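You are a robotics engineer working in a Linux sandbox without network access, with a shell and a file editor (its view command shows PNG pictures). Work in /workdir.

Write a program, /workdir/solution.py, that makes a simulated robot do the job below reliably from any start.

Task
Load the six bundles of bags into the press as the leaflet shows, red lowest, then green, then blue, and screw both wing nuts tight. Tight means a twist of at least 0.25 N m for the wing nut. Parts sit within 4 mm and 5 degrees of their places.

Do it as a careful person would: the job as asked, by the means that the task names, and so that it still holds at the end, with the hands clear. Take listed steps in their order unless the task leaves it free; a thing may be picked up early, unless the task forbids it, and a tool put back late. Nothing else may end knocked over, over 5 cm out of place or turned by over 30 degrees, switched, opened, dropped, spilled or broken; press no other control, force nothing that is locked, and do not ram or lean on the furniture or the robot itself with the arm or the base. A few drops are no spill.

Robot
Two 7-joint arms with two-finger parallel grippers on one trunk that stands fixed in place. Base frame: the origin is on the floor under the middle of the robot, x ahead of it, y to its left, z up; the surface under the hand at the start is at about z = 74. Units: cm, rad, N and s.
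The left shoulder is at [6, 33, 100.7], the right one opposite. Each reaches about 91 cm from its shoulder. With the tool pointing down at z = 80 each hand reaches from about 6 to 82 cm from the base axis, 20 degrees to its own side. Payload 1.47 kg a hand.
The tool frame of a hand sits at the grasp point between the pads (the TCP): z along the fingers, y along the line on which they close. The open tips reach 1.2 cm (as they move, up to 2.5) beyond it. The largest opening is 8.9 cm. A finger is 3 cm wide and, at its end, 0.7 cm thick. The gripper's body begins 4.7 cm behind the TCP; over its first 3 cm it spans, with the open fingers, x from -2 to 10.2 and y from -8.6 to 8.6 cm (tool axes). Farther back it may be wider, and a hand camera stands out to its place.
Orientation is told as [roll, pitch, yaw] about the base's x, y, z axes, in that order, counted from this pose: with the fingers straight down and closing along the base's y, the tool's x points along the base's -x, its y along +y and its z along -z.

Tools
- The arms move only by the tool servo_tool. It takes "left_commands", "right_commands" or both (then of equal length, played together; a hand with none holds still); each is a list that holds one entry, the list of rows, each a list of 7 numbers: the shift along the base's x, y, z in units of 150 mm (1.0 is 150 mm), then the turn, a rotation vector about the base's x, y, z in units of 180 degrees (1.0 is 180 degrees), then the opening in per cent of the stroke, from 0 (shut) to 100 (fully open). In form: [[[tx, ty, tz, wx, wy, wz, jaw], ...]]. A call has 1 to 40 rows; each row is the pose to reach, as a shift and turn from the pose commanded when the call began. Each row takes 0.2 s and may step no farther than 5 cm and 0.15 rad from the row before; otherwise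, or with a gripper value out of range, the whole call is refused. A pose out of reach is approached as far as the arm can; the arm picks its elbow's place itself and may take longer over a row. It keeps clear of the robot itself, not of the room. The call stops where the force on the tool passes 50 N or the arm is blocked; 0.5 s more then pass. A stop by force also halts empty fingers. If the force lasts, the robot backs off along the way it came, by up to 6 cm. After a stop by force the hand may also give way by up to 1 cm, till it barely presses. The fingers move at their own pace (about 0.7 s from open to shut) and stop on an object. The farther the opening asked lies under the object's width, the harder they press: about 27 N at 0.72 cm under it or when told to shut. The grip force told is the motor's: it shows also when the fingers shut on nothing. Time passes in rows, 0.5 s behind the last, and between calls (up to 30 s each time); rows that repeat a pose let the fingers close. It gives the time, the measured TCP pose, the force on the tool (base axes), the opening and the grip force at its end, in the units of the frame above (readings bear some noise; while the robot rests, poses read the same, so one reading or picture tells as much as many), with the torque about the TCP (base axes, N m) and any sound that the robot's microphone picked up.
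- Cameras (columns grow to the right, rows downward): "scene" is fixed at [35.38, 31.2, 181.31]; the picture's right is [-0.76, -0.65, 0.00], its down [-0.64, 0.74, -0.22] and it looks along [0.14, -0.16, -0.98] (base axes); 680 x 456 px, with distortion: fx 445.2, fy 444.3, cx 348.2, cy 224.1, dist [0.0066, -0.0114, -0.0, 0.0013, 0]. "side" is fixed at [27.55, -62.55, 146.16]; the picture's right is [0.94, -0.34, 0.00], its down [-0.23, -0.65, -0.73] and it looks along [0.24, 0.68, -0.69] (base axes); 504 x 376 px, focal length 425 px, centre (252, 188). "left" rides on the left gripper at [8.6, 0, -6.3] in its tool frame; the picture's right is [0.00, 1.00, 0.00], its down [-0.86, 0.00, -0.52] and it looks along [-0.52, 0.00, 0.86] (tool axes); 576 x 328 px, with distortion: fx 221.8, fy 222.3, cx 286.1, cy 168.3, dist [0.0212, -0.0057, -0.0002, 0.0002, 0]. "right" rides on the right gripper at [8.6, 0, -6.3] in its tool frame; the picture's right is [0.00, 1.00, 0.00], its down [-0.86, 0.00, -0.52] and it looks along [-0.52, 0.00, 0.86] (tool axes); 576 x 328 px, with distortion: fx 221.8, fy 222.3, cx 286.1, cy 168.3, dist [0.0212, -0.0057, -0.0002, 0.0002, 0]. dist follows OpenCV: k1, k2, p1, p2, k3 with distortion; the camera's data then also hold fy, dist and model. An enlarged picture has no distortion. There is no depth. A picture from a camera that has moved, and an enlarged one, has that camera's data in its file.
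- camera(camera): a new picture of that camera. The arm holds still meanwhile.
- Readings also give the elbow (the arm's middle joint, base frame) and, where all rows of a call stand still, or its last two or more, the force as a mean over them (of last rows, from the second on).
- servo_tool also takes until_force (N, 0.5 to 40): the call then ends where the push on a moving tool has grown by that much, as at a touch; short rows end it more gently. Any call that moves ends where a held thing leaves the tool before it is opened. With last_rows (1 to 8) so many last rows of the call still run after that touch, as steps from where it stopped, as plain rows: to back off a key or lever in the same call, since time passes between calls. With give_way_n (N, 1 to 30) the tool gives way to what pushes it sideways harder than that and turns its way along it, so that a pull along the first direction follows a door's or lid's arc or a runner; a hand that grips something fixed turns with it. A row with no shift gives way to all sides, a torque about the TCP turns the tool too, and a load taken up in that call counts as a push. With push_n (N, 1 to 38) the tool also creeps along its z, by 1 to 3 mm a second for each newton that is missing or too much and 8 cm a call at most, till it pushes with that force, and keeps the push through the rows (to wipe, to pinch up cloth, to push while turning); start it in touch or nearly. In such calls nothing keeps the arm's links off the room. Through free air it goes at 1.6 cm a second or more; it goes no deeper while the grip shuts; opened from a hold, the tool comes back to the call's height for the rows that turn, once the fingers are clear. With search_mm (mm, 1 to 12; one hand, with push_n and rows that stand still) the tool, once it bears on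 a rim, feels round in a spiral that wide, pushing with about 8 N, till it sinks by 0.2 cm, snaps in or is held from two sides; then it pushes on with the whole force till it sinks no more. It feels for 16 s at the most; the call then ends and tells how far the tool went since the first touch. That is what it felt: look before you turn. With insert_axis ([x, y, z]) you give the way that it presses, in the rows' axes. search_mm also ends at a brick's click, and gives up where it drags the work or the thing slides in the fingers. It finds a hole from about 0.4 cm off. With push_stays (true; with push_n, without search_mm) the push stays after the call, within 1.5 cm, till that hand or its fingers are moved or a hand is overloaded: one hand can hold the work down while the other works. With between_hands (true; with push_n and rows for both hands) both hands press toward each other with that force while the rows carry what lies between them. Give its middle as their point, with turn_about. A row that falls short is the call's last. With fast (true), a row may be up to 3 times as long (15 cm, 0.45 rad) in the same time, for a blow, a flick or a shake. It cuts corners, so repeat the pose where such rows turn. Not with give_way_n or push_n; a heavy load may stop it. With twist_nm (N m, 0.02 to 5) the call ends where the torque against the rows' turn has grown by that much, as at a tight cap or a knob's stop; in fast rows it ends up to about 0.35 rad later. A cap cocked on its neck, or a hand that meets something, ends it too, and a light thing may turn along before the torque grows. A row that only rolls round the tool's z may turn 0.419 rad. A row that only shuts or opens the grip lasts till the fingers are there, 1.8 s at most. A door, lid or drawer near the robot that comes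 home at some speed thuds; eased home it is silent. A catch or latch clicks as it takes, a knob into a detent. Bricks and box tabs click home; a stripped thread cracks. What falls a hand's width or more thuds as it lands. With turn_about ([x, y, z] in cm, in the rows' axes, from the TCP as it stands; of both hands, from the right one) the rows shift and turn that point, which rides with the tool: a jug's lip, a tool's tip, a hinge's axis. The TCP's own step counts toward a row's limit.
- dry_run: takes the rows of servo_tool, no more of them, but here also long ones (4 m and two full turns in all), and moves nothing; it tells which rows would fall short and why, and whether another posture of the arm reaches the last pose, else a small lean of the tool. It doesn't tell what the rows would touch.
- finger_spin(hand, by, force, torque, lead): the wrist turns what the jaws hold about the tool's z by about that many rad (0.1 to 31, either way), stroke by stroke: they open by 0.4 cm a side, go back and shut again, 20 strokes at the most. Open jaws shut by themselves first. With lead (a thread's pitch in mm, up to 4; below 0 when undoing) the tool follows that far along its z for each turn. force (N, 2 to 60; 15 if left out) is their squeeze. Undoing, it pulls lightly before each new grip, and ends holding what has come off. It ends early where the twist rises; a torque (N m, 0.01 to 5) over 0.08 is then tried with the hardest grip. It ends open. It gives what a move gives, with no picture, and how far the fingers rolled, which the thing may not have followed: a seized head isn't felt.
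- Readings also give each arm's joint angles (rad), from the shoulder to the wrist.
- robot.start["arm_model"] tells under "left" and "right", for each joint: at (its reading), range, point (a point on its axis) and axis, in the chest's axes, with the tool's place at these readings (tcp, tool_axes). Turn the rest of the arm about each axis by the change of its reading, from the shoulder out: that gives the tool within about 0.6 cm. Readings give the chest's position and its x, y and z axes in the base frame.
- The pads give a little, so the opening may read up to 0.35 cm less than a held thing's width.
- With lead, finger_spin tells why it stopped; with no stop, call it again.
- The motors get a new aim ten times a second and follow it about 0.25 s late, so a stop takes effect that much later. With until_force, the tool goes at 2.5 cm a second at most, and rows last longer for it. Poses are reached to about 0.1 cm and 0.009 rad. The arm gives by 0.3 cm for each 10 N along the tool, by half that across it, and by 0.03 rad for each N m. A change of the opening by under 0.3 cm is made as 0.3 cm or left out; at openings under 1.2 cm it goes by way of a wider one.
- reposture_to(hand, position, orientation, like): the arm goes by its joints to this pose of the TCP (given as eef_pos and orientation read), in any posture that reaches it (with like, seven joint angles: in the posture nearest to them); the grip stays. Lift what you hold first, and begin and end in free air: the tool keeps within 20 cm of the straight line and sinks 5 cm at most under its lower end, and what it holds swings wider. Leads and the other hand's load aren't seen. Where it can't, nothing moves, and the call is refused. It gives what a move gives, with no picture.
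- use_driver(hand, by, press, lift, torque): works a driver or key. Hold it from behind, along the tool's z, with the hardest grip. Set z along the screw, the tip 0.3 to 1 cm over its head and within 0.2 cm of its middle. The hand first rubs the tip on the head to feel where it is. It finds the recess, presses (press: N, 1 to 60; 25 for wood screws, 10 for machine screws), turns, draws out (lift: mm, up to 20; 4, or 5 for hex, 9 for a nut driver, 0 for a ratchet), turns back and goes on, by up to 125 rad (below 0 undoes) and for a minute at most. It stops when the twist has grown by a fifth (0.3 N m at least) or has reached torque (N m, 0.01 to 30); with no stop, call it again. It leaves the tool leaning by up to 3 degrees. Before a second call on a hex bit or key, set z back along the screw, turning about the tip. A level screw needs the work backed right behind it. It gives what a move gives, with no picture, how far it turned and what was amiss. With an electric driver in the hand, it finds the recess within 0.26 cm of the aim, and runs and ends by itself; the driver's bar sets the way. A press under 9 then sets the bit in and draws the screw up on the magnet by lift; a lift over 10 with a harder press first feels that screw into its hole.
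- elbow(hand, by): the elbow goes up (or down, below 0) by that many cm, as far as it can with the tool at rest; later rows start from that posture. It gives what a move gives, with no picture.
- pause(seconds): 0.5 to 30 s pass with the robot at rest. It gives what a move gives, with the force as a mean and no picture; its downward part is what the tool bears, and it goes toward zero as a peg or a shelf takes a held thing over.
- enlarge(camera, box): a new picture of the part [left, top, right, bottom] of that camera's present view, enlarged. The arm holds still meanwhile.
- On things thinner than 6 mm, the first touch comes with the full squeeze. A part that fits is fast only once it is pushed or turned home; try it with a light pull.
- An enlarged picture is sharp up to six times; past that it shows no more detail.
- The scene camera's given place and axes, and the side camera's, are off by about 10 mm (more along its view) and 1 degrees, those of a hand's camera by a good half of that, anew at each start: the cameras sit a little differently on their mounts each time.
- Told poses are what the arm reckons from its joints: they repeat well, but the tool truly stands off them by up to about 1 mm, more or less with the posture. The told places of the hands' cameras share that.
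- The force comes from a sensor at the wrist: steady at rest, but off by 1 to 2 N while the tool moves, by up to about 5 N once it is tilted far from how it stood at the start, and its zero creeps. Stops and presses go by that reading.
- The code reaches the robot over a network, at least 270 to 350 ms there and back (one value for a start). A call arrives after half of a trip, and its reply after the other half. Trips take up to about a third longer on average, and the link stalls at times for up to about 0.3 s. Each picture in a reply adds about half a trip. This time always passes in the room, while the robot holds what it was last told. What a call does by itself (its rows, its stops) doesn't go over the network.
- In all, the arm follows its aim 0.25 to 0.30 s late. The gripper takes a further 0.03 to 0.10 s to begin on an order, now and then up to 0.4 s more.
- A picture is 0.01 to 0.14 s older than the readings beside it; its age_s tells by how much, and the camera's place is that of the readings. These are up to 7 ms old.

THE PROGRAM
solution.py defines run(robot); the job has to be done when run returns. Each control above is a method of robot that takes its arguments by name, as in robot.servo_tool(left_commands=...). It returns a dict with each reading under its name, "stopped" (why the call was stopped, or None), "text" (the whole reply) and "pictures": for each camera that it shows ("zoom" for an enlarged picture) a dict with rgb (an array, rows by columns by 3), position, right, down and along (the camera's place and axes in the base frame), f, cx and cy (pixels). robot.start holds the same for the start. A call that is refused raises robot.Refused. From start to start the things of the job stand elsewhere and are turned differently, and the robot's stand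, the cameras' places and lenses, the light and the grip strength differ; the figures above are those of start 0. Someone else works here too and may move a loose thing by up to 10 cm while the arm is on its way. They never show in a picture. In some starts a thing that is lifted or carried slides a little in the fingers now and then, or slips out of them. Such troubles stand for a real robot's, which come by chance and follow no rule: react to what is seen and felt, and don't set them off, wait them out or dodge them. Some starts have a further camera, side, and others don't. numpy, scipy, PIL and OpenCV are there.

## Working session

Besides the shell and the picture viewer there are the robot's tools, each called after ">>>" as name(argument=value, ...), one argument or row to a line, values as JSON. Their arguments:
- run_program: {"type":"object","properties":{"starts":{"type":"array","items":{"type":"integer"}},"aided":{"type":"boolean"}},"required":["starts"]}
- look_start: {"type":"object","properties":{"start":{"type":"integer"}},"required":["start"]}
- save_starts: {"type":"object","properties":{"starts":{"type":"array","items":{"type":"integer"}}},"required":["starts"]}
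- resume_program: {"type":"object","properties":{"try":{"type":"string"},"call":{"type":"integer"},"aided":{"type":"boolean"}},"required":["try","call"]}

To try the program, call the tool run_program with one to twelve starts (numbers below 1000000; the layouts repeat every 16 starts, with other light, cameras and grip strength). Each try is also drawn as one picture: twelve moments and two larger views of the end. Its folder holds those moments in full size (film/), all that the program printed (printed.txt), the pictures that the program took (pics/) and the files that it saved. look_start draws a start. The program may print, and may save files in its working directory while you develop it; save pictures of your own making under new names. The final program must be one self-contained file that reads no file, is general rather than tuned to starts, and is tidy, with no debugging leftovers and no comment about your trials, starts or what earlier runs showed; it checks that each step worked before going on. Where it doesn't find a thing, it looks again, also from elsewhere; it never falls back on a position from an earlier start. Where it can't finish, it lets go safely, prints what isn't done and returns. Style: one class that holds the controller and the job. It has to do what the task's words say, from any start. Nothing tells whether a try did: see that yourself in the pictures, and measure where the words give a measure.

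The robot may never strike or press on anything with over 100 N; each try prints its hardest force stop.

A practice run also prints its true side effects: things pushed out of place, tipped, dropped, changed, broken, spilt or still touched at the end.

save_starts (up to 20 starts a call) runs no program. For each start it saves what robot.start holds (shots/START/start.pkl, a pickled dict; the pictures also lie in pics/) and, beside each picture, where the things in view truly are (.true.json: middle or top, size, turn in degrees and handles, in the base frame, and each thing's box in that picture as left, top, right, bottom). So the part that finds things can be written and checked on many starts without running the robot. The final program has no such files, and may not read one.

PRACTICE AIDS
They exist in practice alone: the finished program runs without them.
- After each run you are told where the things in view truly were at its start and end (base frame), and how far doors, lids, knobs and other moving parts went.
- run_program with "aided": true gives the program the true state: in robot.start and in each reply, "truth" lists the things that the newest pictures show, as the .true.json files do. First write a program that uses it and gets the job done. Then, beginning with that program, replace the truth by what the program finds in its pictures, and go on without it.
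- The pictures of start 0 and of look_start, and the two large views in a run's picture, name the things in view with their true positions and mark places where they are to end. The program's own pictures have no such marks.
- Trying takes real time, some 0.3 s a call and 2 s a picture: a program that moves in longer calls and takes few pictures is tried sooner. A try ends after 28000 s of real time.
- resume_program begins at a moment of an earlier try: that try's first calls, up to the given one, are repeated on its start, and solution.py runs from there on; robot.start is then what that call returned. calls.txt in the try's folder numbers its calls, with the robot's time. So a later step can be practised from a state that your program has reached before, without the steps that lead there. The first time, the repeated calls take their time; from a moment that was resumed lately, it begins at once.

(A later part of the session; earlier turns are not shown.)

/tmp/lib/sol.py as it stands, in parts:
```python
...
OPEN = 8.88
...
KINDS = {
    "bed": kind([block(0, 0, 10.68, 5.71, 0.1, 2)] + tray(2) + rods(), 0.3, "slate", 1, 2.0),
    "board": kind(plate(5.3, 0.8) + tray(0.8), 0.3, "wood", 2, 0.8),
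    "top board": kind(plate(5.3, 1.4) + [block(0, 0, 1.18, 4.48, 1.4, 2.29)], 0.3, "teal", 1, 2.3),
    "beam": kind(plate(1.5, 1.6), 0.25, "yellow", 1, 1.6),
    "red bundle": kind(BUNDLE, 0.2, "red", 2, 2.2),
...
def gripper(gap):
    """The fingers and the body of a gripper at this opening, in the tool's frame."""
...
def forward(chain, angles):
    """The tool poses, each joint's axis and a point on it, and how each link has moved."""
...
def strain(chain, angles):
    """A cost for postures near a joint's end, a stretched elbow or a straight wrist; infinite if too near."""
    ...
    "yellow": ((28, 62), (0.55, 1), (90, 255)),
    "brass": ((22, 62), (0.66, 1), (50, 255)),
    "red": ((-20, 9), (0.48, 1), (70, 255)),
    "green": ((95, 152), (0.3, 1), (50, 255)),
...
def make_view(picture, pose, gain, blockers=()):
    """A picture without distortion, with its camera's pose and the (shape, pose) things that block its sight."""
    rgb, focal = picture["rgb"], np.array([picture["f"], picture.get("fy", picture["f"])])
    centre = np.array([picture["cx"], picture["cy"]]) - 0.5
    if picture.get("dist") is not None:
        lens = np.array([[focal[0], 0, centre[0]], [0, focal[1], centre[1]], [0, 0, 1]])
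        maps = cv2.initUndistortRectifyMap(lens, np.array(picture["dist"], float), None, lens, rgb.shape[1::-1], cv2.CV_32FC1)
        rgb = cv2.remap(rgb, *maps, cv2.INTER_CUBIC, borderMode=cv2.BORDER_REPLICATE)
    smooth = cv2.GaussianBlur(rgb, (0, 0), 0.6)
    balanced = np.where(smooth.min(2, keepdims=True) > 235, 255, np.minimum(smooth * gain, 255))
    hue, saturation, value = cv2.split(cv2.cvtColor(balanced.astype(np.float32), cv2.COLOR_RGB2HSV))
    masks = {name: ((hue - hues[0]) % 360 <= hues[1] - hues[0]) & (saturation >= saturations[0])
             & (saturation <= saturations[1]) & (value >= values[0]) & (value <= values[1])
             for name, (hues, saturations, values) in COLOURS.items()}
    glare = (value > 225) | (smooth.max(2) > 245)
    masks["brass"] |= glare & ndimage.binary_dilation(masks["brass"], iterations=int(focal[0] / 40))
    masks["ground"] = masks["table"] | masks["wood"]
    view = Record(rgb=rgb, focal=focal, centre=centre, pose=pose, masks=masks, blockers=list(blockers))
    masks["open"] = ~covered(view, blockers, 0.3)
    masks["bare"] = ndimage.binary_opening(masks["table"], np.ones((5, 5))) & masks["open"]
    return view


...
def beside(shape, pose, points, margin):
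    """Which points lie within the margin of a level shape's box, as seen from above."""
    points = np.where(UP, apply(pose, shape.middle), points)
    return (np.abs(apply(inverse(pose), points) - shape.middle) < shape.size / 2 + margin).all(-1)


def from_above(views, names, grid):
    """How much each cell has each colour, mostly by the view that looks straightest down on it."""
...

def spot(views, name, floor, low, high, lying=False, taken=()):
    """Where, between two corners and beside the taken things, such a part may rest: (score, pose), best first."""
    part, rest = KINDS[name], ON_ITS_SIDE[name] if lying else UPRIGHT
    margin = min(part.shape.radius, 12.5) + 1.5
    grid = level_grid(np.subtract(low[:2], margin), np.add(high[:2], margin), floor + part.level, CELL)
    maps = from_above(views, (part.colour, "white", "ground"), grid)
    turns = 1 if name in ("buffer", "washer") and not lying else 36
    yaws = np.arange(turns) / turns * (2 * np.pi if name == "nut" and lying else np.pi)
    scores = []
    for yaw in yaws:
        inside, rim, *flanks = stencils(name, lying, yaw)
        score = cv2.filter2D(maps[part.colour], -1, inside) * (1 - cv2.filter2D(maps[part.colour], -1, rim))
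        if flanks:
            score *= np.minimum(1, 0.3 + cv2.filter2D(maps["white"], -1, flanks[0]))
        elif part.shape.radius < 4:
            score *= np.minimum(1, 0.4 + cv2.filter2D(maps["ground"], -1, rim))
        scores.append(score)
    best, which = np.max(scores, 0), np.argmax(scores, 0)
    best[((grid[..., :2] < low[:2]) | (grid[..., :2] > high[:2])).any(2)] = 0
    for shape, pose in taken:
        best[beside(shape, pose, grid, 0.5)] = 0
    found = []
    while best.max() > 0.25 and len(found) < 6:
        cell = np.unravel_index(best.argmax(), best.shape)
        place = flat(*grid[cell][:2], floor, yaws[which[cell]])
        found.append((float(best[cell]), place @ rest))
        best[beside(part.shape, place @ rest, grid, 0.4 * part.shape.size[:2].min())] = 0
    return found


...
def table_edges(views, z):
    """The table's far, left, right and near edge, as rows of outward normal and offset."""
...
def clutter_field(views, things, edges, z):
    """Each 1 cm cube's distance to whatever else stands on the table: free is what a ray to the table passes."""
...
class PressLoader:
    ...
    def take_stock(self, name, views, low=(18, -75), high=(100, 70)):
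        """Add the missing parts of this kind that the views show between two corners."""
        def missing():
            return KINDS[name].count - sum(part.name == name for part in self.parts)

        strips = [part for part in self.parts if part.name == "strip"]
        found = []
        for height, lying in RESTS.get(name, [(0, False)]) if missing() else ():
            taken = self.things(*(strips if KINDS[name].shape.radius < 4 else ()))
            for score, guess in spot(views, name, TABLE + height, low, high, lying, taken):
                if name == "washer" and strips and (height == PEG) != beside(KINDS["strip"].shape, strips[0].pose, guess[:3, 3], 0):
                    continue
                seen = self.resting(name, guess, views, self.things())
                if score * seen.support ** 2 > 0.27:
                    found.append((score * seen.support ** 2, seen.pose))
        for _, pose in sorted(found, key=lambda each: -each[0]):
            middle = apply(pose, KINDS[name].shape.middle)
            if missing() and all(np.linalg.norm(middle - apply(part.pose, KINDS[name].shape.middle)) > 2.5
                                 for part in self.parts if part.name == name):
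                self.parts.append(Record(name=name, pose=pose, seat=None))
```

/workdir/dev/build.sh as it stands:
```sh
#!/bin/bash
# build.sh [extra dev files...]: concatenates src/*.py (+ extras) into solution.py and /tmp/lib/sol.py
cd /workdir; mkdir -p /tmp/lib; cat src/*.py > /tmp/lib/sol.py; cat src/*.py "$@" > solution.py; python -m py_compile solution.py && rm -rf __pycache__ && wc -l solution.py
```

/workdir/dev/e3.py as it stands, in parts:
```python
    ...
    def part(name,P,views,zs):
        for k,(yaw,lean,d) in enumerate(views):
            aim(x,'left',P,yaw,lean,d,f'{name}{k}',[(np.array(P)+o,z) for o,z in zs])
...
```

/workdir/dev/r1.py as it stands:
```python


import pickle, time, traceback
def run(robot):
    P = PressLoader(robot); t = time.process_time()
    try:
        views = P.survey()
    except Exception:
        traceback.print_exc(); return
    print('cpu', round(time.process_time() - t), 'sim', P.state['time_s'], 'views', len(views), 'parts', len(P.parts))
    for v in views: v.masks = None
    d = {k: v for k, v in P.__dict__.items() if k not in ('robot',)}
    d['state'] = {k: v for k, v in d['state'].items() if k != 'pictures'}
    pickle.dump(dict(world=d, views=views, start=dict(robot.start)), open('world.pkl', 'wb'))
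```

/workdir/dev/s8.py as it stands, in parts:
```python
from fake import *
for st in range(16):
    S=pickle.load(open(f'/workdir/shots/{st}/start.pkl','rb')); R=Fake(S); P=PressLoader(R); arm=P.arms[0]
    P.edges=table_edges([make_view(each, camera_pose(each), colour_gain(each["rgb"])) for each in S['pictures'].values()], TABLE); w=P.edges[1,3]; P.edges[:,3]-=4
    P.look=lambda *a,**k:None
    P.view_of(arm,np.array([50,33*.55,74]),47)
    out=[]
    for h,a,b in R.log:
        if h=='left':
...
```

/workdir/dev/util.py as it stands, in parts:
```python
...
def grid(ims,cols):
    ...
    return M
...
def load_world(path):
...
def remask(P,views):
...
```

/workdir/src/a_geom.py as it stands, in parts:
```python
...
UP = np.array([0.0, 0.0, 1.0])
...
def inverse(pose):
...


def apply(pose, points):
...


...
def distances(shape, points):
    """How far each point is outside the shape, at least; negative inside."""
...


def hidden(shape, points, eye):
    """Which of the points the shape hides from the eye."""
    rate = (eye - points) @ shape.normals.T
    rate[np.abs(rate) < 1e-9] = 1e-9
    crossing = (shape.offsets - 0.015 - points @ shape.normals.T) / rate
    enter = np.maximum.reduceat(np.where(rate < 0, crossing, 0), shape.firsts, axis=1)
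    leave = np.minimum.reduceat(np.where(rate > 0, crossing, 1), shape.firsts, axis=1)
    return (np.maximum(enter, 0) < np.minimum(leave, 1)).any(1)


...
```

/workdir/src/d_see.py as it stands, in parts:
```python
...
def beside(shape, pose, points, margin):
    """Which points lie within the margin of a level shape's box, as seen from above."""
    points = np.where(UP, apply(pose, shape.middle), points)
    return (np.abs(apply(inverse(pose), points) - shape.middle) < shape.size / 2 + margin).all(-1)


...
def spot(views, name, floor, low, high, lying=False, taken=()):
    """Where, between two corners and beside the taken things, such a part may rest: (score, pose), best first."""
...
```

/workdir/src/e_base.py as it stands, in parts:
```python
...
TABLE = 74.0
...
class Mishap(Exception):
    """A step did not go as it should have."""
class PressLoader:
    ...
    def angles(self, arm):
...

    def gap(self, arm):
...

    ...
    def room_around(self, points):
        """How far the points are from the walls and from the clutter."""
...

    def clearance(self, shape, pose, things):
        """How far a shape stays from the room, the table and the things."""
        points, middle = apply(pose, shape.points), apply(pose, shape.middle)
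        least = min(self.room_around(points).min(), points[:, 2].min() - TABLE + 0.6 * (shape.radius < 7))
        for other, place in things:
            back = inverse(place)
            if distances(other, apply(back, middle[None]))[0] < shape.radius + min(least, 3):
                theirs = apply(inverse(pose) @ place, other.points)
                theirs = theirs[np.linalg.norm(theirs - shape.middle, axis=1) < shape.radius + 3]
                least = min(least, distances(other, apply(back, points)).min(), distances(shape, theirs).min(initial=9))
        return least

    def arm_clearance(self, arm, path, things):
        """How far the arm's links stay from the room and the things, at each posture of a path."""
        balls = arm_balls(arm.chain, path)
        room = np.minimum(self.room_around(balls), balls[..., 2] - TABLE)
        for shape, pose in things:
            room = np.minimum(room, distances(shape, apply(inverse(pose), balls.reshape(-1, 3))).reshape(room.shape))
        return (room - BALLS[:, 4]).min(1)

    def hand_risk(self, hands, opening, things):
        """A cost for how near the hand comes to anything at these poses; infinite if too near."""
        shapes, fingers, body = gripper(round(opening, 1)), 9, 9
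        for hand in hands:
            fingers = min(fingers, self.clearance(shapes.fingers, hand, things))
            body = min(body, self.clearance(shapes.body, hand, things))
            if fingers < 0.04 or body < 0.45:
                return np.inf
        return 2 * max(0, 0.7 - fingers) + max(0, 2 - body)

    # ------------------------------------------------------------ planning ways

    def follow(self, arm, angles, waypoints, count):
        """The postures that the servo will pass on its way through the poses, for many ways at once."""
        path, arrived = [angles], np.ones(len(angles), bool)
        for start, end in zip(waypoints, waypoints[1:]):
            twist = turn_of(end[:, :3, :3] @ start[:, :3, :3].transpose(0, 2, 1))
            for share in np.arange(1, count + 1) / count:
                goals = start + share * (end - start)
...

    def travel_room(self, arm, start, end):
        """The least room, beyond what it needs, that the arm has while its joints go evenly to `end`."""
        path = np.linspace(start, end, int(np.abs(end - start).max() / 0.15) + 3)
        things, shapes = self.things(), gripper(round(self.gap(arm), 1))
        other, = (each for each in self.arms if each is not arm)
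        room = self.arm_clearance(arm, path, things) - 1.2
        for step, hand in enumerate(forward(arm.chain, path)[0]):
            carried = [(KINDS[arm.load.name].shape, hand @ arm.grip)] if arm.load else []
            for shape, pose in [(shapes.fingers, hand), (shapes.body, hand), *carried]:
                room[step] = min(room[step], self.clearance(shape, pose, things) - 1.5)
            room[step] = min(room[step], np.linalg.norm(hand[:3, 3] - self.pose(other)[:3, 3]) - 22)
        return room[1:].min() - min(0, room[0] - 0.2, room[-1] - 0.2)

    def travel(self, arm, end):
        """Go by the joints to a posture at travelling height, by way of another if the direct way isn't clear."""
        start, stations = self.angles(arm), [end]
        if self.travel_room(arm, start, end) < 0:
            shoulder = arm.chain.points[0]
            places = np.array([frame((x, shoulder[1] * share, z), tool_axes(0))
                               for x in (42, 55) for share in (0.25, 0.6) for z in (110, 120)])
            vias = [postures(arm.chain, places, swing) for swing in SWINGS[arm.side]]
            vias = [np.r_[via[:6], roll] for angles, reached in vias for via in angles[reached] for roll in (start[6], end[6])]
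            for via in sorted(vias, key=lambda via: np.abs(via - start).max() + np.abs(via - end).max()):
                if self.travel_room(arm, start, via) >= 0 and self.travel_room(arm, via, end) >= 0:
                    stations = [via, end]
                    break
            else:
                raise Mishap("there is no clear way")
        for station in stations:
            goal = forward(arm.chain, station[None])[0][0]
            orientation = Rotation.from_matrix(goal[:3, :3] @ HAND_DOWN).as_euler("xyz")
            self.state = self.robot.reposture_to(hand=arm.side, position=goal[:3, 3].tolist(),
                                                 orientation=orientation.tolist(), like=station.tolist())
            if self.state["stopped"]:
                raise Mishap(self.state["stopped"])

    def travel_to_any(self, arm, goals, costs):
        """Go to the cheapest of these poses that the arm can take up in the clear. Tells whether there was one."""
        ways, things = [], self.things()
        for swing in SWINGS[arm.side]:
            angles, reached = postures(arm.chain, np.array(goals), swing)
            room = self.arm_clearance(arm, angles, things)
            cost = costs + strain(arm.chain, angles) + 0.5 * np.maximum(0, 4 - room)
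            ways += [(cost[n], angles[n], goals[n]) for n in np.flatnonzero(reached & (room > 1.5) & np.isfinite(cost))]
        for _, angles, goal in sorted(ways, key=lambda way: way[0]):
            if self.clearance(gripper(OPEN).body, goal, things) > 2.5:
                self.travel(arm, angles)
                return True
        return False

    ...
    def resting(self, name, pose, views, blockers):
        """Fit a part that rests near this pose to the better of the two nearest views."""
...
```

```bash
cd /workdir && python - <<'E'
p='src/e_base.py'; s=open(p).read()
i=s.index('    def travel_room('); j=s.index('        for station in stations:')
s=s[:i]+'''    def hand_room(self, arm, path):
        """How far the hand and its load stay from everything, the other hand too, at each posture of a path."""
        things, shapes, room = self.things(), gripper(round(self.gap(arm), 1)), []
        other, = (self.pose(each)[:3, 3] for each in self.arms if each is not arm)
        for hand in forward(arm.chain, path)[0]:
            carried = [(KINDS[arm.load.name].shape, hand @ arm.grip)] if arm.load else []
            room.append(min(np.linalg.norm(hand[:3, 3] - other) - 20, *(self.clearances(shape, pose, things).min()
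                            for shape, pose in [(shapes.fingers, hand), (shapes.body, hand), *carried])))
        return np.array(room)

    def travel(self, arm, end):
        """Go by the joints to a posture at travelling height, by way of another if the direct way isn't clear."""
        start, things = self.angles(arm), self.things()
        middle, random = (start + end) / 2, np.random.default_rng(0)
        vias = start + random.uniform(0, 1, (400, 1)) * (end - start) + random.normal(0, 0.25, (400, 7)) * (1, 1, 1, 1, 0, 1, 0)
        vias = np.r_[[middle], vias[np.isfinite(strain(arm.chain, vias))]]
        paths = np.concatenate([np.linspace(start, vias, 12, axis=1), np.linspace(vias, end, 12, axis=1)[:, 1:]], 1)
        room = self.arm_clearance(arm, paths.reshape(-1, 7), things).reshape(paths.shape[:2])
        lack = np.maximum(0, np.minimum(2.5, np.linspace(room[0, 0], room[0, -1], 23)) - room)
        sunk = room.min(1) < min(1.2, room[0, 0] - 0.1, room[0, -1] - 0.1)
        costs = np.linalg.norm(np.diff(paths, axis=1)[..., :6], axis=2).sum(1) + lack.max(1) + 10 * sunk
        costs[0] -= 0.7
        needed = min(2, self.hand_room(arm, np.array([start, end])).min() - 0.3)
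        for number in np.argsort(costs)[:40]:
            if room[number].min() > min(1.2, room[0, 0] - 0.5) and self.hand_room(arm, paths[number]).min() > needed:
                stations = [vias[number], end] if number else [end]
                break
        else:
            raise Mishap("there is no clear way")
'''+s[j:]
i=s.index('    def clearance('); j=s.index('    def arm_clearance(')
s=s[:i]+'''    def clearances(self, shape, pose, things):
        """How far a shape stays from the table, from the room, and from each of the things that are near."""
        points, middle = apply(pose, shape.points), apply(pose, shape.middle)
        found = [points[:, 2].min() - TABLE, self.room_around(points).min()]
        for other, place in things:
            back = inverse(place)
            if distances(other, apply(back, middle[None]))[0] < shape.radius + 2:
                ours, theirs = apply(back, points), apply(inverse(pose) @ place, other.points)
                found.append(min(distances(other, ours[near_box(other, ours, 2.5)]).min(initial=9),
                                 distances(shape, theirs[near_box(shape, theirs, 2.5)]).min(initial=9)))
        return np.array(found)

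'''+s[j:]
i=s.index('    def hand_risk('); j=s.index('    # ------------------------------------------------------------ planning ways')
s=s[:i]+'''    def hand_risk(self, hand, opening, things):
        """A cost for how near the hand comes to anything at this pose; infinite if too near."""
        shapes = gripper(round(opening, 1))
        body = self.clearances(shapes.body, hand, things)
        if body.min() < 0.45:
            return np.inf
        fingers = self.clearances(shapes.fingers, hand, things)
        return 2 * np.maximum(0, 0.7 - fingers[1:]).sum() + np.maximum(0, 2 - body).sum() if fingers.min() > 0.04 else np.inf

'''+s[j:]
s=s.replace("if self.clearance(gripper(OPEN).body, goal, things) > 2.5:","if self.clearances(gripper(OPEN).body, goal, things).min() > 2.5:")
open(p,'w').write(s)
p='src/a_geom.py'; s=open(p).read()
s=s.replace('''def hidden(''','''def near_box(shape, points, margin):
    return (np.abs(points - shape.middle) < shape.size / 2 + margin).all(-1)


def hidden(''')
open(p,'w').write(s)
p='src/d_see.py'; s=open(p).read()
s=s.replace('''    points = np.where(UP, apply(pose, shape.middle), points)
    return (np.abs(apply(inverse(pose), points) - shape.middle) < shape.size / 2 + margin).all(-1)''','''    return near_box(shape, apply(inverse(pose), np.where(UP, apply(pose, shape.middle), points)), margin)''')
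open(p,'w').write(s)
E
dev/build.sh dev/r1.py; cd dev; time python s8.py; cat > s9.py <<'E'
from util import *
ims=[]
for st in (6,13):
    P,D=load_world(f'/workdir/runs/012_start{st}/world.pkl'); views=remask(P,D['views'])
    P.parts=[p for p in P.parts if p.name!='nut']
    for sc,g in spot(views,'nut',TABLE,(18,-75),(100,70),True,P.things()):
        r=P.resting('nut',g,views,P.things()); print(st,round(sc,2),g[:2,3],round(r.support,2))
    for k in (7,12,13):
        v=views[k]; im=v.rgb[:,:,::-1].copy(); ims.append(im); im=im.copy(); im[v.masks['brass']]=(255,0,255); ims.append(im)
cv2.imwrite('/tmp/a.png',cv2.resize(grid(ims,4),None,fx=.62,fy=.62,interpolation=cv2.INTER_AREA))
E
python s9.py
```

```text
1001 solution.py
0 52.8 (array([51.1, 50.3, 49.5, 48.5, 47.5, 46.5, 45.3, 44.1]), np.int64(1), array([ 0.576, -0.456, -0.241]), array([ 0.031, -0.52 ,  0.33 ])) (array([44.1, 43.8, 43.4, 43. , 42.6, 42.1, 41.6, 41. ]), np.int64(1), array([ 0.031, -0.52 ,  0.33 ]), array([-0.196, -0.644,  0.401]))
1 47.3 (array([47.5, 46.7, 45.8, 44.8, 43.7, 42.5, 41.2, 40. ]), np.int64(1), array([ 0.696, -0.243, -0.239]), array([-0.174, -0.279,  0.82 ])) (array([40. , 39.6, 38.9, 37.8, 36.5, 35. , 33.2, 31.7]), np.int64(1), array([-0.174, -0.279,  0.82 ]), array([-0.65 , -0.82 ,  0.683]))
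2 58.2 (array([56.6, 55.9, 55.1, 54.3, 53.4, 52.5, 51.5, 50.5]), np.int64(1), array([ 1.04 , -0.571, -0.569]), array([ 0.53 , -0.525, -0.044])) (array([50.5, 50.4, 50.2, 50.1, 49.9, 49.8, 49.6, 49.3]), np.int64(1), array([ 0.53 , -0.525, -0.044]), array([ 0.322, -0.583, -0.   ]))
3 47.2 (array([46.6, 46. , 45.1, 43.8, 42.3, 40.6, 38.8, 36.9]), np.int64(1), array([ 0.384, -0.234, -0.068]), array([-0.72 , -0.433,  0.808])) (array([36.9, 35.9, 35.1, 34.5, 33.8, 33.2, 32.5, 31.7]), np.int64(1), array([-0.72 , -0.433,  0.808]), array([-0.648, -0.83 ,  0.679]))
4 53.6 (array([47.5, 47.3, 46.8, 46. , 45.1, 43.9, 42.6, 41. ]), np.int64(1), array([ 0.372, -0.346, -0.028]), array([-0.198, -0.65 ,  0.4  ]))
5 48.0 (array([47.7, 47.1, 46.5, 45.8, 45. , 44.2, 43.4, 42.6]), np.int64(1), array([ 0.579, -0.353,  0.003]), array([-0.127, -0.367,  0.45 ])) (array([42.6, 42.4, 42.1, 41.7, 41.3, 40.8, 40.3, 39.7]), np.int64(1), array([-0.127, -0.367,  0.45 ]), array([-0.406, -0.541,  0.396]))
6 48.3 (array([47.2, 46.7, 46.2, 45.6, 44.9, 44.2, 43.4, 42.6]), np.int64(1), array([ 0.592, -0.323,  0.009]), array([-0.124, -0.359,  0.451])) (array([42.6, 42.4, 42.1, 41.8, 41.4, 40.9, 40.3, 39.7]), np.int64(1), array([-0.124, -0.359,  0.451]), array([-0.405, -0.539,  0.396]))
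7 49.8 (array([46.8, 46.4, 45.8, 45.2, 44.5, 43.8, 43. , 42.2]), np.int64(1), array([ 0.702, -0.211, -0.232]), array([ 0.03 , -0.252,  0.548])) (array([42.2, 42.4, 42.4, 42.4, 42.2, 41.9, 41.5, 41. ]), np.int64(1), array([ 0.03 , -0.252,  0.548]), array([-0.197, -0.644,  0.401]))
8 60.3 (array([56. , 55.3, 54.5, 53.6, 52.7, 51.7, 50.6, 49.5]), np.int64(1), array([ 0.873, -0.585, -0.469]), array([ 0.326, -0.591,  0.   ]))
9 50.3 (array([44. , 43.5, 43.1, 42.6, 42.3, 41.9, 41.6, 41.4]), np.int64(1), array([ 0.476, -0.11 ,  0.035]), array([0.209, 0.023, 0.421])) (array([41.4, 42.4, 43. , 43.3, 43.3, 42.9, 42.1, 41.1]), np.int64(1), array([0.209, 0.023, 0.421]), array([-0.191, -0.645,  0.402]))
10 53.6 (array([47. , 47.2, 47. , 46.5, 45.6, 44.4, 42.9, 41.1]), np.int64(1), array([ 0.504, -0.262, -0.091]), array([-0.194, -0.645,  0.401]))
11 49.2 (array([47.2, 46.9, 46.5, 45.9, 45.1, 44.2, 43.1, 41.8]), np.int64(1), array([ 0.475, -0.283, -0.075]), array([-0.081, -0.498,  0.529])) (array([41.8, 41.8, 41.7, 41.6, 41.5, 41.4, 41.3, 41.1]), np.int64(1), array([-0.081, -0.498,  0.529]), array([-0.193, -0.643,  0.402]))
12 53.0 (array([50. , 49.4, 48.7, 47.9, 47. , 46. , 44.9, 43.7]), np.int64(1), array([ 0.648, -0.374, -0.255]), array([ 0.057, -0.456,  0.395])) (array([43.7, 43.5, 43.3, 43. , 42.6, 42.1, 41.6, 41.1]), np.int64(1), array([ 0.057, -0.456,  0.395]), array([-0.189, -0.649,  0.401]))
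13 51.0 (array([46.9, 46.4, 46. , 45.6, 45.1, 44.7, 44.2, 43.7]), np.int64(1), array([ 0.496, -0.258, -0.077]), array([ 0.134, -0.259,  0.355])) (array([43.7, 43.8, 43.8, 43.5, 43.2, 42.6, 41.9, 41.1]), np.int64(1), array([ 0.134, -0.259,  0.355]), array([-0.19 , -0.644,  0.402]))
14 57.1 (array([54.4, 53.4, 52.4, 51.5, 50.5, 49.5, 48.5, 47.6]), np.int64(1), array([ 1.319, -0.386, -0.991]), array([ 0.889, -0.159, -0.575])) (array([47.6, 48.6, 49. , 48.8, 47.9, 46.3, 44. , 41.1]), np.int64(1), array([ 0.889, -0.159, -0.575]), array([-0.19 , -0.647,  0.401]))
15 49.6 (array([47. , 46.2, 45.3, 44.5, 43.6, 42.7, 41.9, 41.1]), np.int64(1), array([ 0.998, -0.185, -0.476]), array([ 0.244, -0.134,  0.549])) (array([41.1, 42. , 42.6, 42.9, 42.8, 42.5, 41.9, 41.1]), np.int64(1), array([ 0.244, -0.134,  0.549]), array([-0.194, -0.646,  0.401]))
6 0.67 [ 59.89  -57.083] 0.51
6 0.47 [ 56.077 -56.571] 0.63
6 0.4 [ 51.849 -44.951] 0.55
6 0.36 [ 55.39 -44.97] 0.59
6 0.35 [75.87  42.679] 0.72
6 0.35 [ 59.059 -57.301] 0.48
13 0.74 [ 83.37  -21.982] 0.9
13 0.39 [ 58.87  -56.571] 0.74
13 0.36 [73.577 11.018] 0.53
13 0.34 [73.518 13.12 ] 0.51
13 0.33 [73.768 16.827] 0.4
13 0.32 [ 84.12  -21.821] 0.61
real	0m6.295s
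user	0m6.428s
sys	0m0.268s
```

View /tmp/a.png

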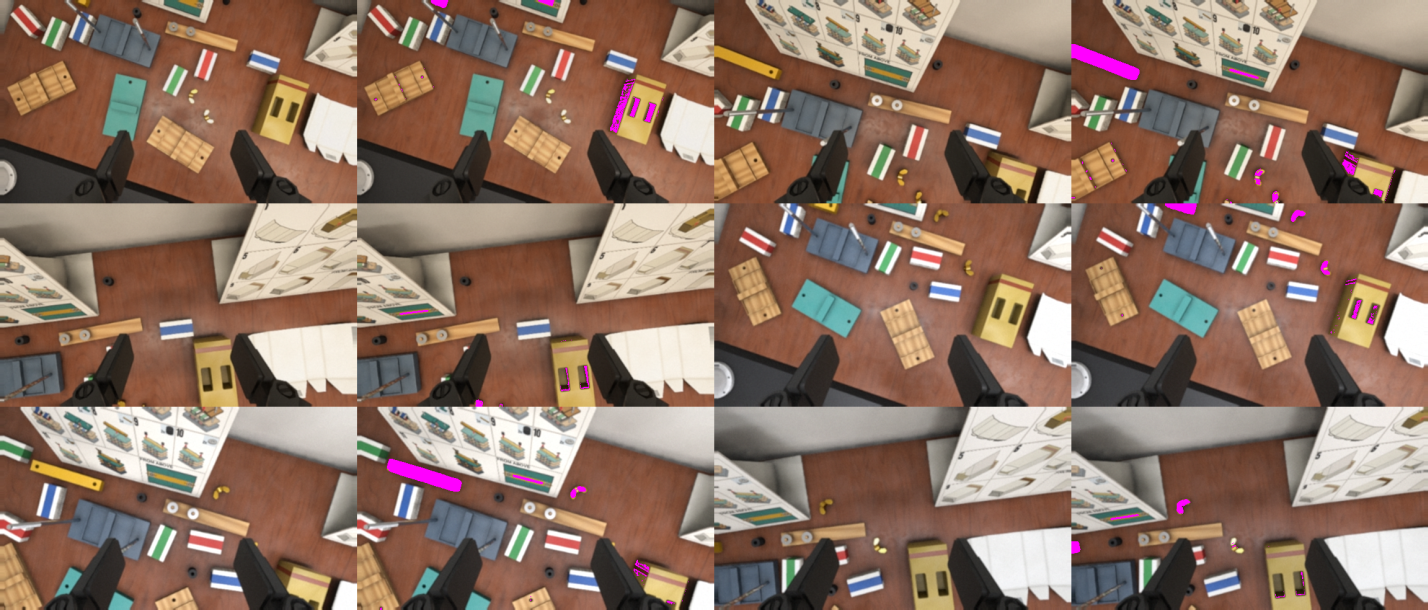

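```bash
cd /workdir && python - <<'E'
p='src/d_see.py'; s=open(p).read()
s=s.replace('''    glare = (value > 225) | (smooth.max(2) > 245)
    masks["brass"] |= glare & ndimage.binary_dilation(masks["brass"], iterations=int(focal[0] / 40))
    masks["ground"] = masks["table"] | masks["wood"]
''','''    masks["brass"] |= masks["glint"] | (smooth.max(2) > 245)
''')
s=s.replace('''    "red": (''','''    "glint": ((26, 75), (0.12, 1), (150, 255)),
    "red": (''')
s=s.replace('''"brass": ((22, 62), (0.66, 1), (50, 255)),''','''"brass": ((22, 62), (0.6, 1), (50, 255)),''')
s=s.replace('''lying=False, taken=()):
    """Where, between two corners and beside the taken things, such''','''lying=False, things=()):
    """Where, between two corners and beside the known things, such''')
s=s.replace('''    maps = from_above(views, (part.colour, "white", "ground"), grid)
''','''    maps = from_above(views, (part.colour, "white", "table"), grid)
    allowed = ((grid[..., :2] >= low[:2]) & (grid[..., :2] <= high[:2])).all(2)
    for shape, pose in things:
        there = beside(shape, pose, grid, 0.2)
        maps["table"][there] = 1
        if name != "washer" or shape is not KINDS["strip"].shape:
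            maps[part.colour][there] *= 0.3
''')
s=s.replace('''            score *= np.minimum(1, 0.4 + cv2.filter2D(maps["ground"], -1, rim))''','''            score *= np.minimum(1, 0.3 + cv2.filter2D(maps["table"], -1, rim)) ** 2''')
s=s.replace('''    best, which = np.max(scores, 0), np.argmax(scores, 0)
    best[((grid[..., :2] < low[:2]) | (grid[..., :2] > high[:2])).any(2)] = 0
    for shape, pose in taken:
        best[beside(shape, pose, grid, 0.5)] = 0
    found = []
''','''    best, which, found = np.max(scores, 0) * allowed, np.argmax(scores, 0), []
''')
open(p,'w').write(s)
p='src/e_base.py'; s=open(p).read()
s=s.replace('''            taken = self.things(*(strips if KINDS[name].shape.radius < 4 else ()))
''','').replace('lying, taken):','lying, self.things()):')
open(p,'w').write(s)
E
dev/build.sh dev/r1.py; cd dev; cat > s9.py <<'E'
from util import *
import sol
for f in sys.argv[1:]:
    P,D=load_world(f+'/world.pkl'); views=remask(P,D['views']); st=f.split('start')[-1]
    P.parts=P.parts[:1]; log={}
    rest=P.resting
    cur=[]
    sp=sol.spot
    def spot2(*a,**k):
        r=sp(*a,**k); cur[:]=r; return r
    sol.spot=spot2
    def resting(name,pose,views,b):
        r=rest(name,pose,views,b); sc=[s for s,g in cur if g is pose][0]; log.setdefault(name,[]).append((round(sc*r.support**2,2),round(sc,2),round(float(r.support),2))); return r
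    P.resting=resting
    for name in KINDS: P.take_stock(name,views)
    sol.spot=sp; del P.resting
    out=[]
    for name,l in log.items():
        l.sort(reverse=True); n=KINDS[name].count
        out.append(f'{name[:3]} {l[n-1][0] if len(l)>=n else 0:.2f}/{l[n][0] if len(l)>n else 0:.2f}')
    print(st,len(P.parts),*out,flush=True)
    P.edges=table_edges(views,TABLE); P.clutter=clutter_field(views,P.things(),P.edges,TABLE)
    D['world'].update(edges=P.edges,clutter=P.clutter,parts=P.parts); pickle.dump(D,open(f'/tmp/world_{st}.pkl','wb'))
E
export OMP_NUM_THREADS=1; (python s9.py ../runs/011* ../runs/012_start{2,4,5,6} > /tmp/o1 & python s9.py ../runs/012_start{8,9,10,11,12,13,14} > /tmp/o2; wait); cat /tmp/o1 /tmp/o2
```

```text
1001 solution.py
0 18 boa 0.59/0.17 top 0.86/0.00 bea 0.85/0.15 red 0.74/0.00 gre 0.61/0.00 blu 0.72/0.00 str 0.76/0.17 buf 0.79/0.45 was 0.91/0.19 nut 0.59/0.27
1 18 boa 0.66/0.11 top 0.78/0.00 bea 0.79/0.12 red 0.71/0.00 gre 0.73/0.00 blu 0.62/0.00 str 0.75/0.18 buf 0.71/0.47 was 0.92/0.17 nut 0.70/0.34
3 18 boa 0.61/0.16 top 0.90/0.00 bea 0.82/0.12 red 0.80/0.00 gre 0.74/0.00 blu 0.53/0.00 str 0.70/0.20 buf 0.73/0.53 was 0.88/0.26 nut 0.69/0.25
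7 18 boa 0.64/0.20 top 0.89/0.00 bea 0.85/0.14 red 0.65/0.00 gre 0.59/0.00 blu 0.63/0.00 str 0.68/0.19 buf 0.78/0.42 was 0.84/0.28 nut 0.70/0.32
2 18 boa 0.64/0.12 top 0.87/0.00 bea 0.80/0.07 red 0.66/0.00 gre 0.74/0.00 blu 0.64/0.00 str 0.68/0.21 buf 0.71/0.43 was 0.86/0.19 nut 0.76/0.28
4 18 boa 0.71/0.13 top 0.84/0.00 bea 0.78/0.14 red 0.69/0.00 gre 0.76/0.00 blu 0.65/0.00 str 0.70/0.20 buf 0.77/0.54 was 0.94/0.19 nut 0.78/0.29
5 18 boa 0.70/0.26 top 0.93/0.00 bea 0.82/0.20 red 0.76/0.00 gre 0.70/0.00 blu 0.58/0.00 str 0.77/0.20 buf 0.82/0.34 was 0.90/0.17 nut 0.80/0.30
6 18 boa 0.63/0.17 top 0.84/0.00 bea 0.79/0.12 red 0.75/0.00 gre 0.68/0.00 blu 0.76/0.00 str 0.78/0.22 buf 0.64/0.57 was 0.91/0.17 nut 0.34/0.25
8 18 boa 0.65/0.15 top 0.92/0.00 bea 0.81/0.10 red 0.83/0.09 gre 0.81/0.00 blu 0.69/0.00 str 0.69/0.23 buf 0.78/0.42 was 0.87/0.32 nut 0.73/0.26
9 18 boa 0.78/0.16 top 0.82/0.00 bea 0.84/0.08 red 0.80/0.00 gre 0.68/0.00 blu 0.70/0.00 str 0.79/0.24 buf 0.75/0.42 was 0.93/0.16 nut 0.65/0.31
10 18 boa 0.71/0.27 top 0.88/0.00 bea 0.80/0.19 red 0.56/0.00 gre 0.62/0.00 blu 0.79/0.00 str 0.75/0.20 buf 0.73/0.38 was 0.92/0.18 nut 0.73/0.37
11 18 boa 0.75/0.24 top 0.89/0.00 bea 0.78/0.21 red 0.82/0.00 gre 0.57/0.00 blu 0.70/0.00 str 0.74/0.24 buf 0.80/0.33 was 0.89/0.17 nut 0.75/0.30
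12 18 boa 0.69/0.17 top 0.81/0.00 bea 0.83/0.20 red 0.61/0.00 gre 0.60/0.00 blu 0.63/0.00 str 0.76/0.21 buf 0.81/0.57 was 0.91/0.19 nut 0.46/0.26
13 18 boa 0.52/0.17 top 0.70/0.00 bea 0.86/0.14 red 0.78/0.00 gre 0.61/0.00 blu 0.43/0.00 str 0.64/0.25 buf 0.76/0.33 was 0.86/0.19 nut 0.66/0.30
14 18 boa 0.66/0.14 top 0.90/0.00 bea 0.90/0.20 red 0.68/0.00 gre 0.68/0.00 blu 0.58/0.00 str 0.71/0.26 buf 0.80/0.52 was 0.91/0.18 nut 0.76/0.29
```

```bash
cd /workdir/dev; cat > s10.py <<'E'
from util import *
ims=[]
for st in (3,4,6,12,10,14):
    P,D=load_world(f'/tmp/world_{st}.pkl'); views=remask(P,D['views'])
    for name,lying in (('buffer',False),('buffer',True),('nut',True),('nut',False)):
        c=[(sc*(r:=P.resting(name,g,views,P.things())).support**2,sc,g) for sc,g in spot(views,name,TABLE,(18,-75),(100,70),lying,P.things())]
        c.sort(key=lambda x:-x[0]); print(st,name,lying,[(round(float(a),2),round(b,2),g[:2,3].round()) for a,b,g in c[:2]])
    print([(p.name,p.pose[:3,3].round(1),p.pose[2,2].round(1)) for p in P.parts if p.name in('nut','buffer')])
E
python s10.py
```

```text
3 buffer False [(0.27, 0.28, array([37.,  4.])), (0.07, 0.27, array([47., 46.]))]
3 buffer True [(0.12, 0.3, array([98., 31.])), (0.09, 0.29, array([ 81., -55.]))]
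3 nut True [(0.22, 0.44, array([87., 44.])), (0.19, 0.38, array([ 51., -66.]))]
3 nut False [(0.18, 0.43, array([ 50., -67.])), (0.17, 0.41, array([ 73., -22.]))]
[('buffer', array([37.2,  4.3, 74. ]), np.float64(1.0)), ('buffer', array([59.8, 18. , 74. ]), np.float64(1.0)), ('nut', array([ 57.1, -29.8,  74.9]), np.float64(-0.0)), ('nut', array([ 82.9, -29.3,  74.9]), np.float64(-0.0))]
4 buffer False []
4 buffer True [(0.12, 0.3, array([ 80., -55.])), (0.1, 0.3, array([97., 39.]))]
4 nut True [(0.18, 0.38, array([74., 46.])), (0.15, 0.37, array([ 69., -47.]))]
4 nut False [(0.25, 0.41, array([75., 38.])), (0.21, 0.41, array([75., 42.]))]
[('buffer', array([73.1,  8.5, 74. ]), np.float64(1.0)), ('buffer', array([84.5, 31.3, 74. ]), np.float64(1.0)), ('nut', array([ 60.8, -11.5,  74.9]), np.float64(0.0)), ('nut', array([ 63.4, -26. ,  74.9]), np.float64(-0.0))]
6 buffer False []
6 buffer True [(0.2, 0.28, array([65., 16.])), (0.08, 0.27, array([97., 37.]))]
6 nut True [(0.17, 0.39, array([74., 44.])), (0.08, 0.44, array([ 68., -57.]))]
6 nut False [(0.16, 0.42, array([76., 43.])), (0.16, 0.35, array([76., 39.]))]
[('buffer', array([74.9,  5.2, 74. ]), np.float64(1.0)), ('buffer', array([ 89.6, -22.5,  74. ]), np.float64(1.0)), ('nut', array([ 53.9, -20.5,  74.9]), np.float64(0.0)), ('nut', array([ 47.9, -28.2,  75. ]), np.float64(0.0))]
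12 buffer False [(0.26, 0.26, array([54., 16.])), (0.25, 0.25, array([74.,  2.]))]
12 buffer True [(0.18, 0.35, array([66., 32.])), (0.16, 0.28, array([53., 16.]))]
12 nut True [(0.26, 0.4, array([76., 24.])), (0.14, 0.36, array([ 69., -42.]))]
12 nut False [(0.14, 0.35, array([76., 26.])), (0.13, 0.37, array([ 50., -41.]))]
[('buffer', array([54.1, 16.2, 74. ]), np.float64(1.0)), ('buffer', array([73.7,  2.3, 74. ]), np.float64(1.0)), ('nut', array([ 87.4, -28.7,  74.9]), np.float64(-0.0)), ('nut', array([ 71.4, -27. ,  74.9]), np.float64(-0.0))]
10 buffer False [(0.26, 0.26, array([73.,  9.]))]
10 buffer True [(0.12, 0.33, array([ 63., -21.])), (0.12, 0.27, array([73., 10.]))]
10 nut True [(0.2, 0.4, array([ 51., -65.])), (0.19, 0.36, array([73., 41.]))]
10 nut False [(0.22, 0.44, array([ 50., -66.])), (0.16, 0.38, array([75., 40.]))]
[('buffer', array([73.5,  9.1, 74. ]), np.float64(1.0)), ('buffer', array([ 51.4, -14.5,  74. ]), np.float64(1.0)), ('nut', array([ 50.6, -35.4,  74.9]), np.float64(0.0)), ('nut', array([ 80.6, -25.9,  74.9]), np.float64(-0.0))]
14 buffer False [(0.27, 0.3, array([66., 36.])), (0.26, 0.26, array([53.,  0.]))]
14 buffer True [(0.28, 0.43, array([66., 36.])), (0.12, 0.28, array([90., 58.]))]
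14 nut True [(0.22, 0.4, array([ 51., -56.])), (0.19, 0.43, array([ 50., -73.]))]
14 nut False [(0.19, 0.48, array([ 50., -56.])), (0.16, 0.39, array([81., 37.]))]
[('buffer', array([53.5,  0.2, 74. ]), np.float64(1.0)), ('buffer', array([75.5, 25.1, 74. ]), np.float64(1.0)), ('nut', array([ 86.9, -13.7,  74.9]), np.float64(-0.0)), ('nut', array([ 75.2, -31.8,  74.9]), np.float64(-0.0))]
```

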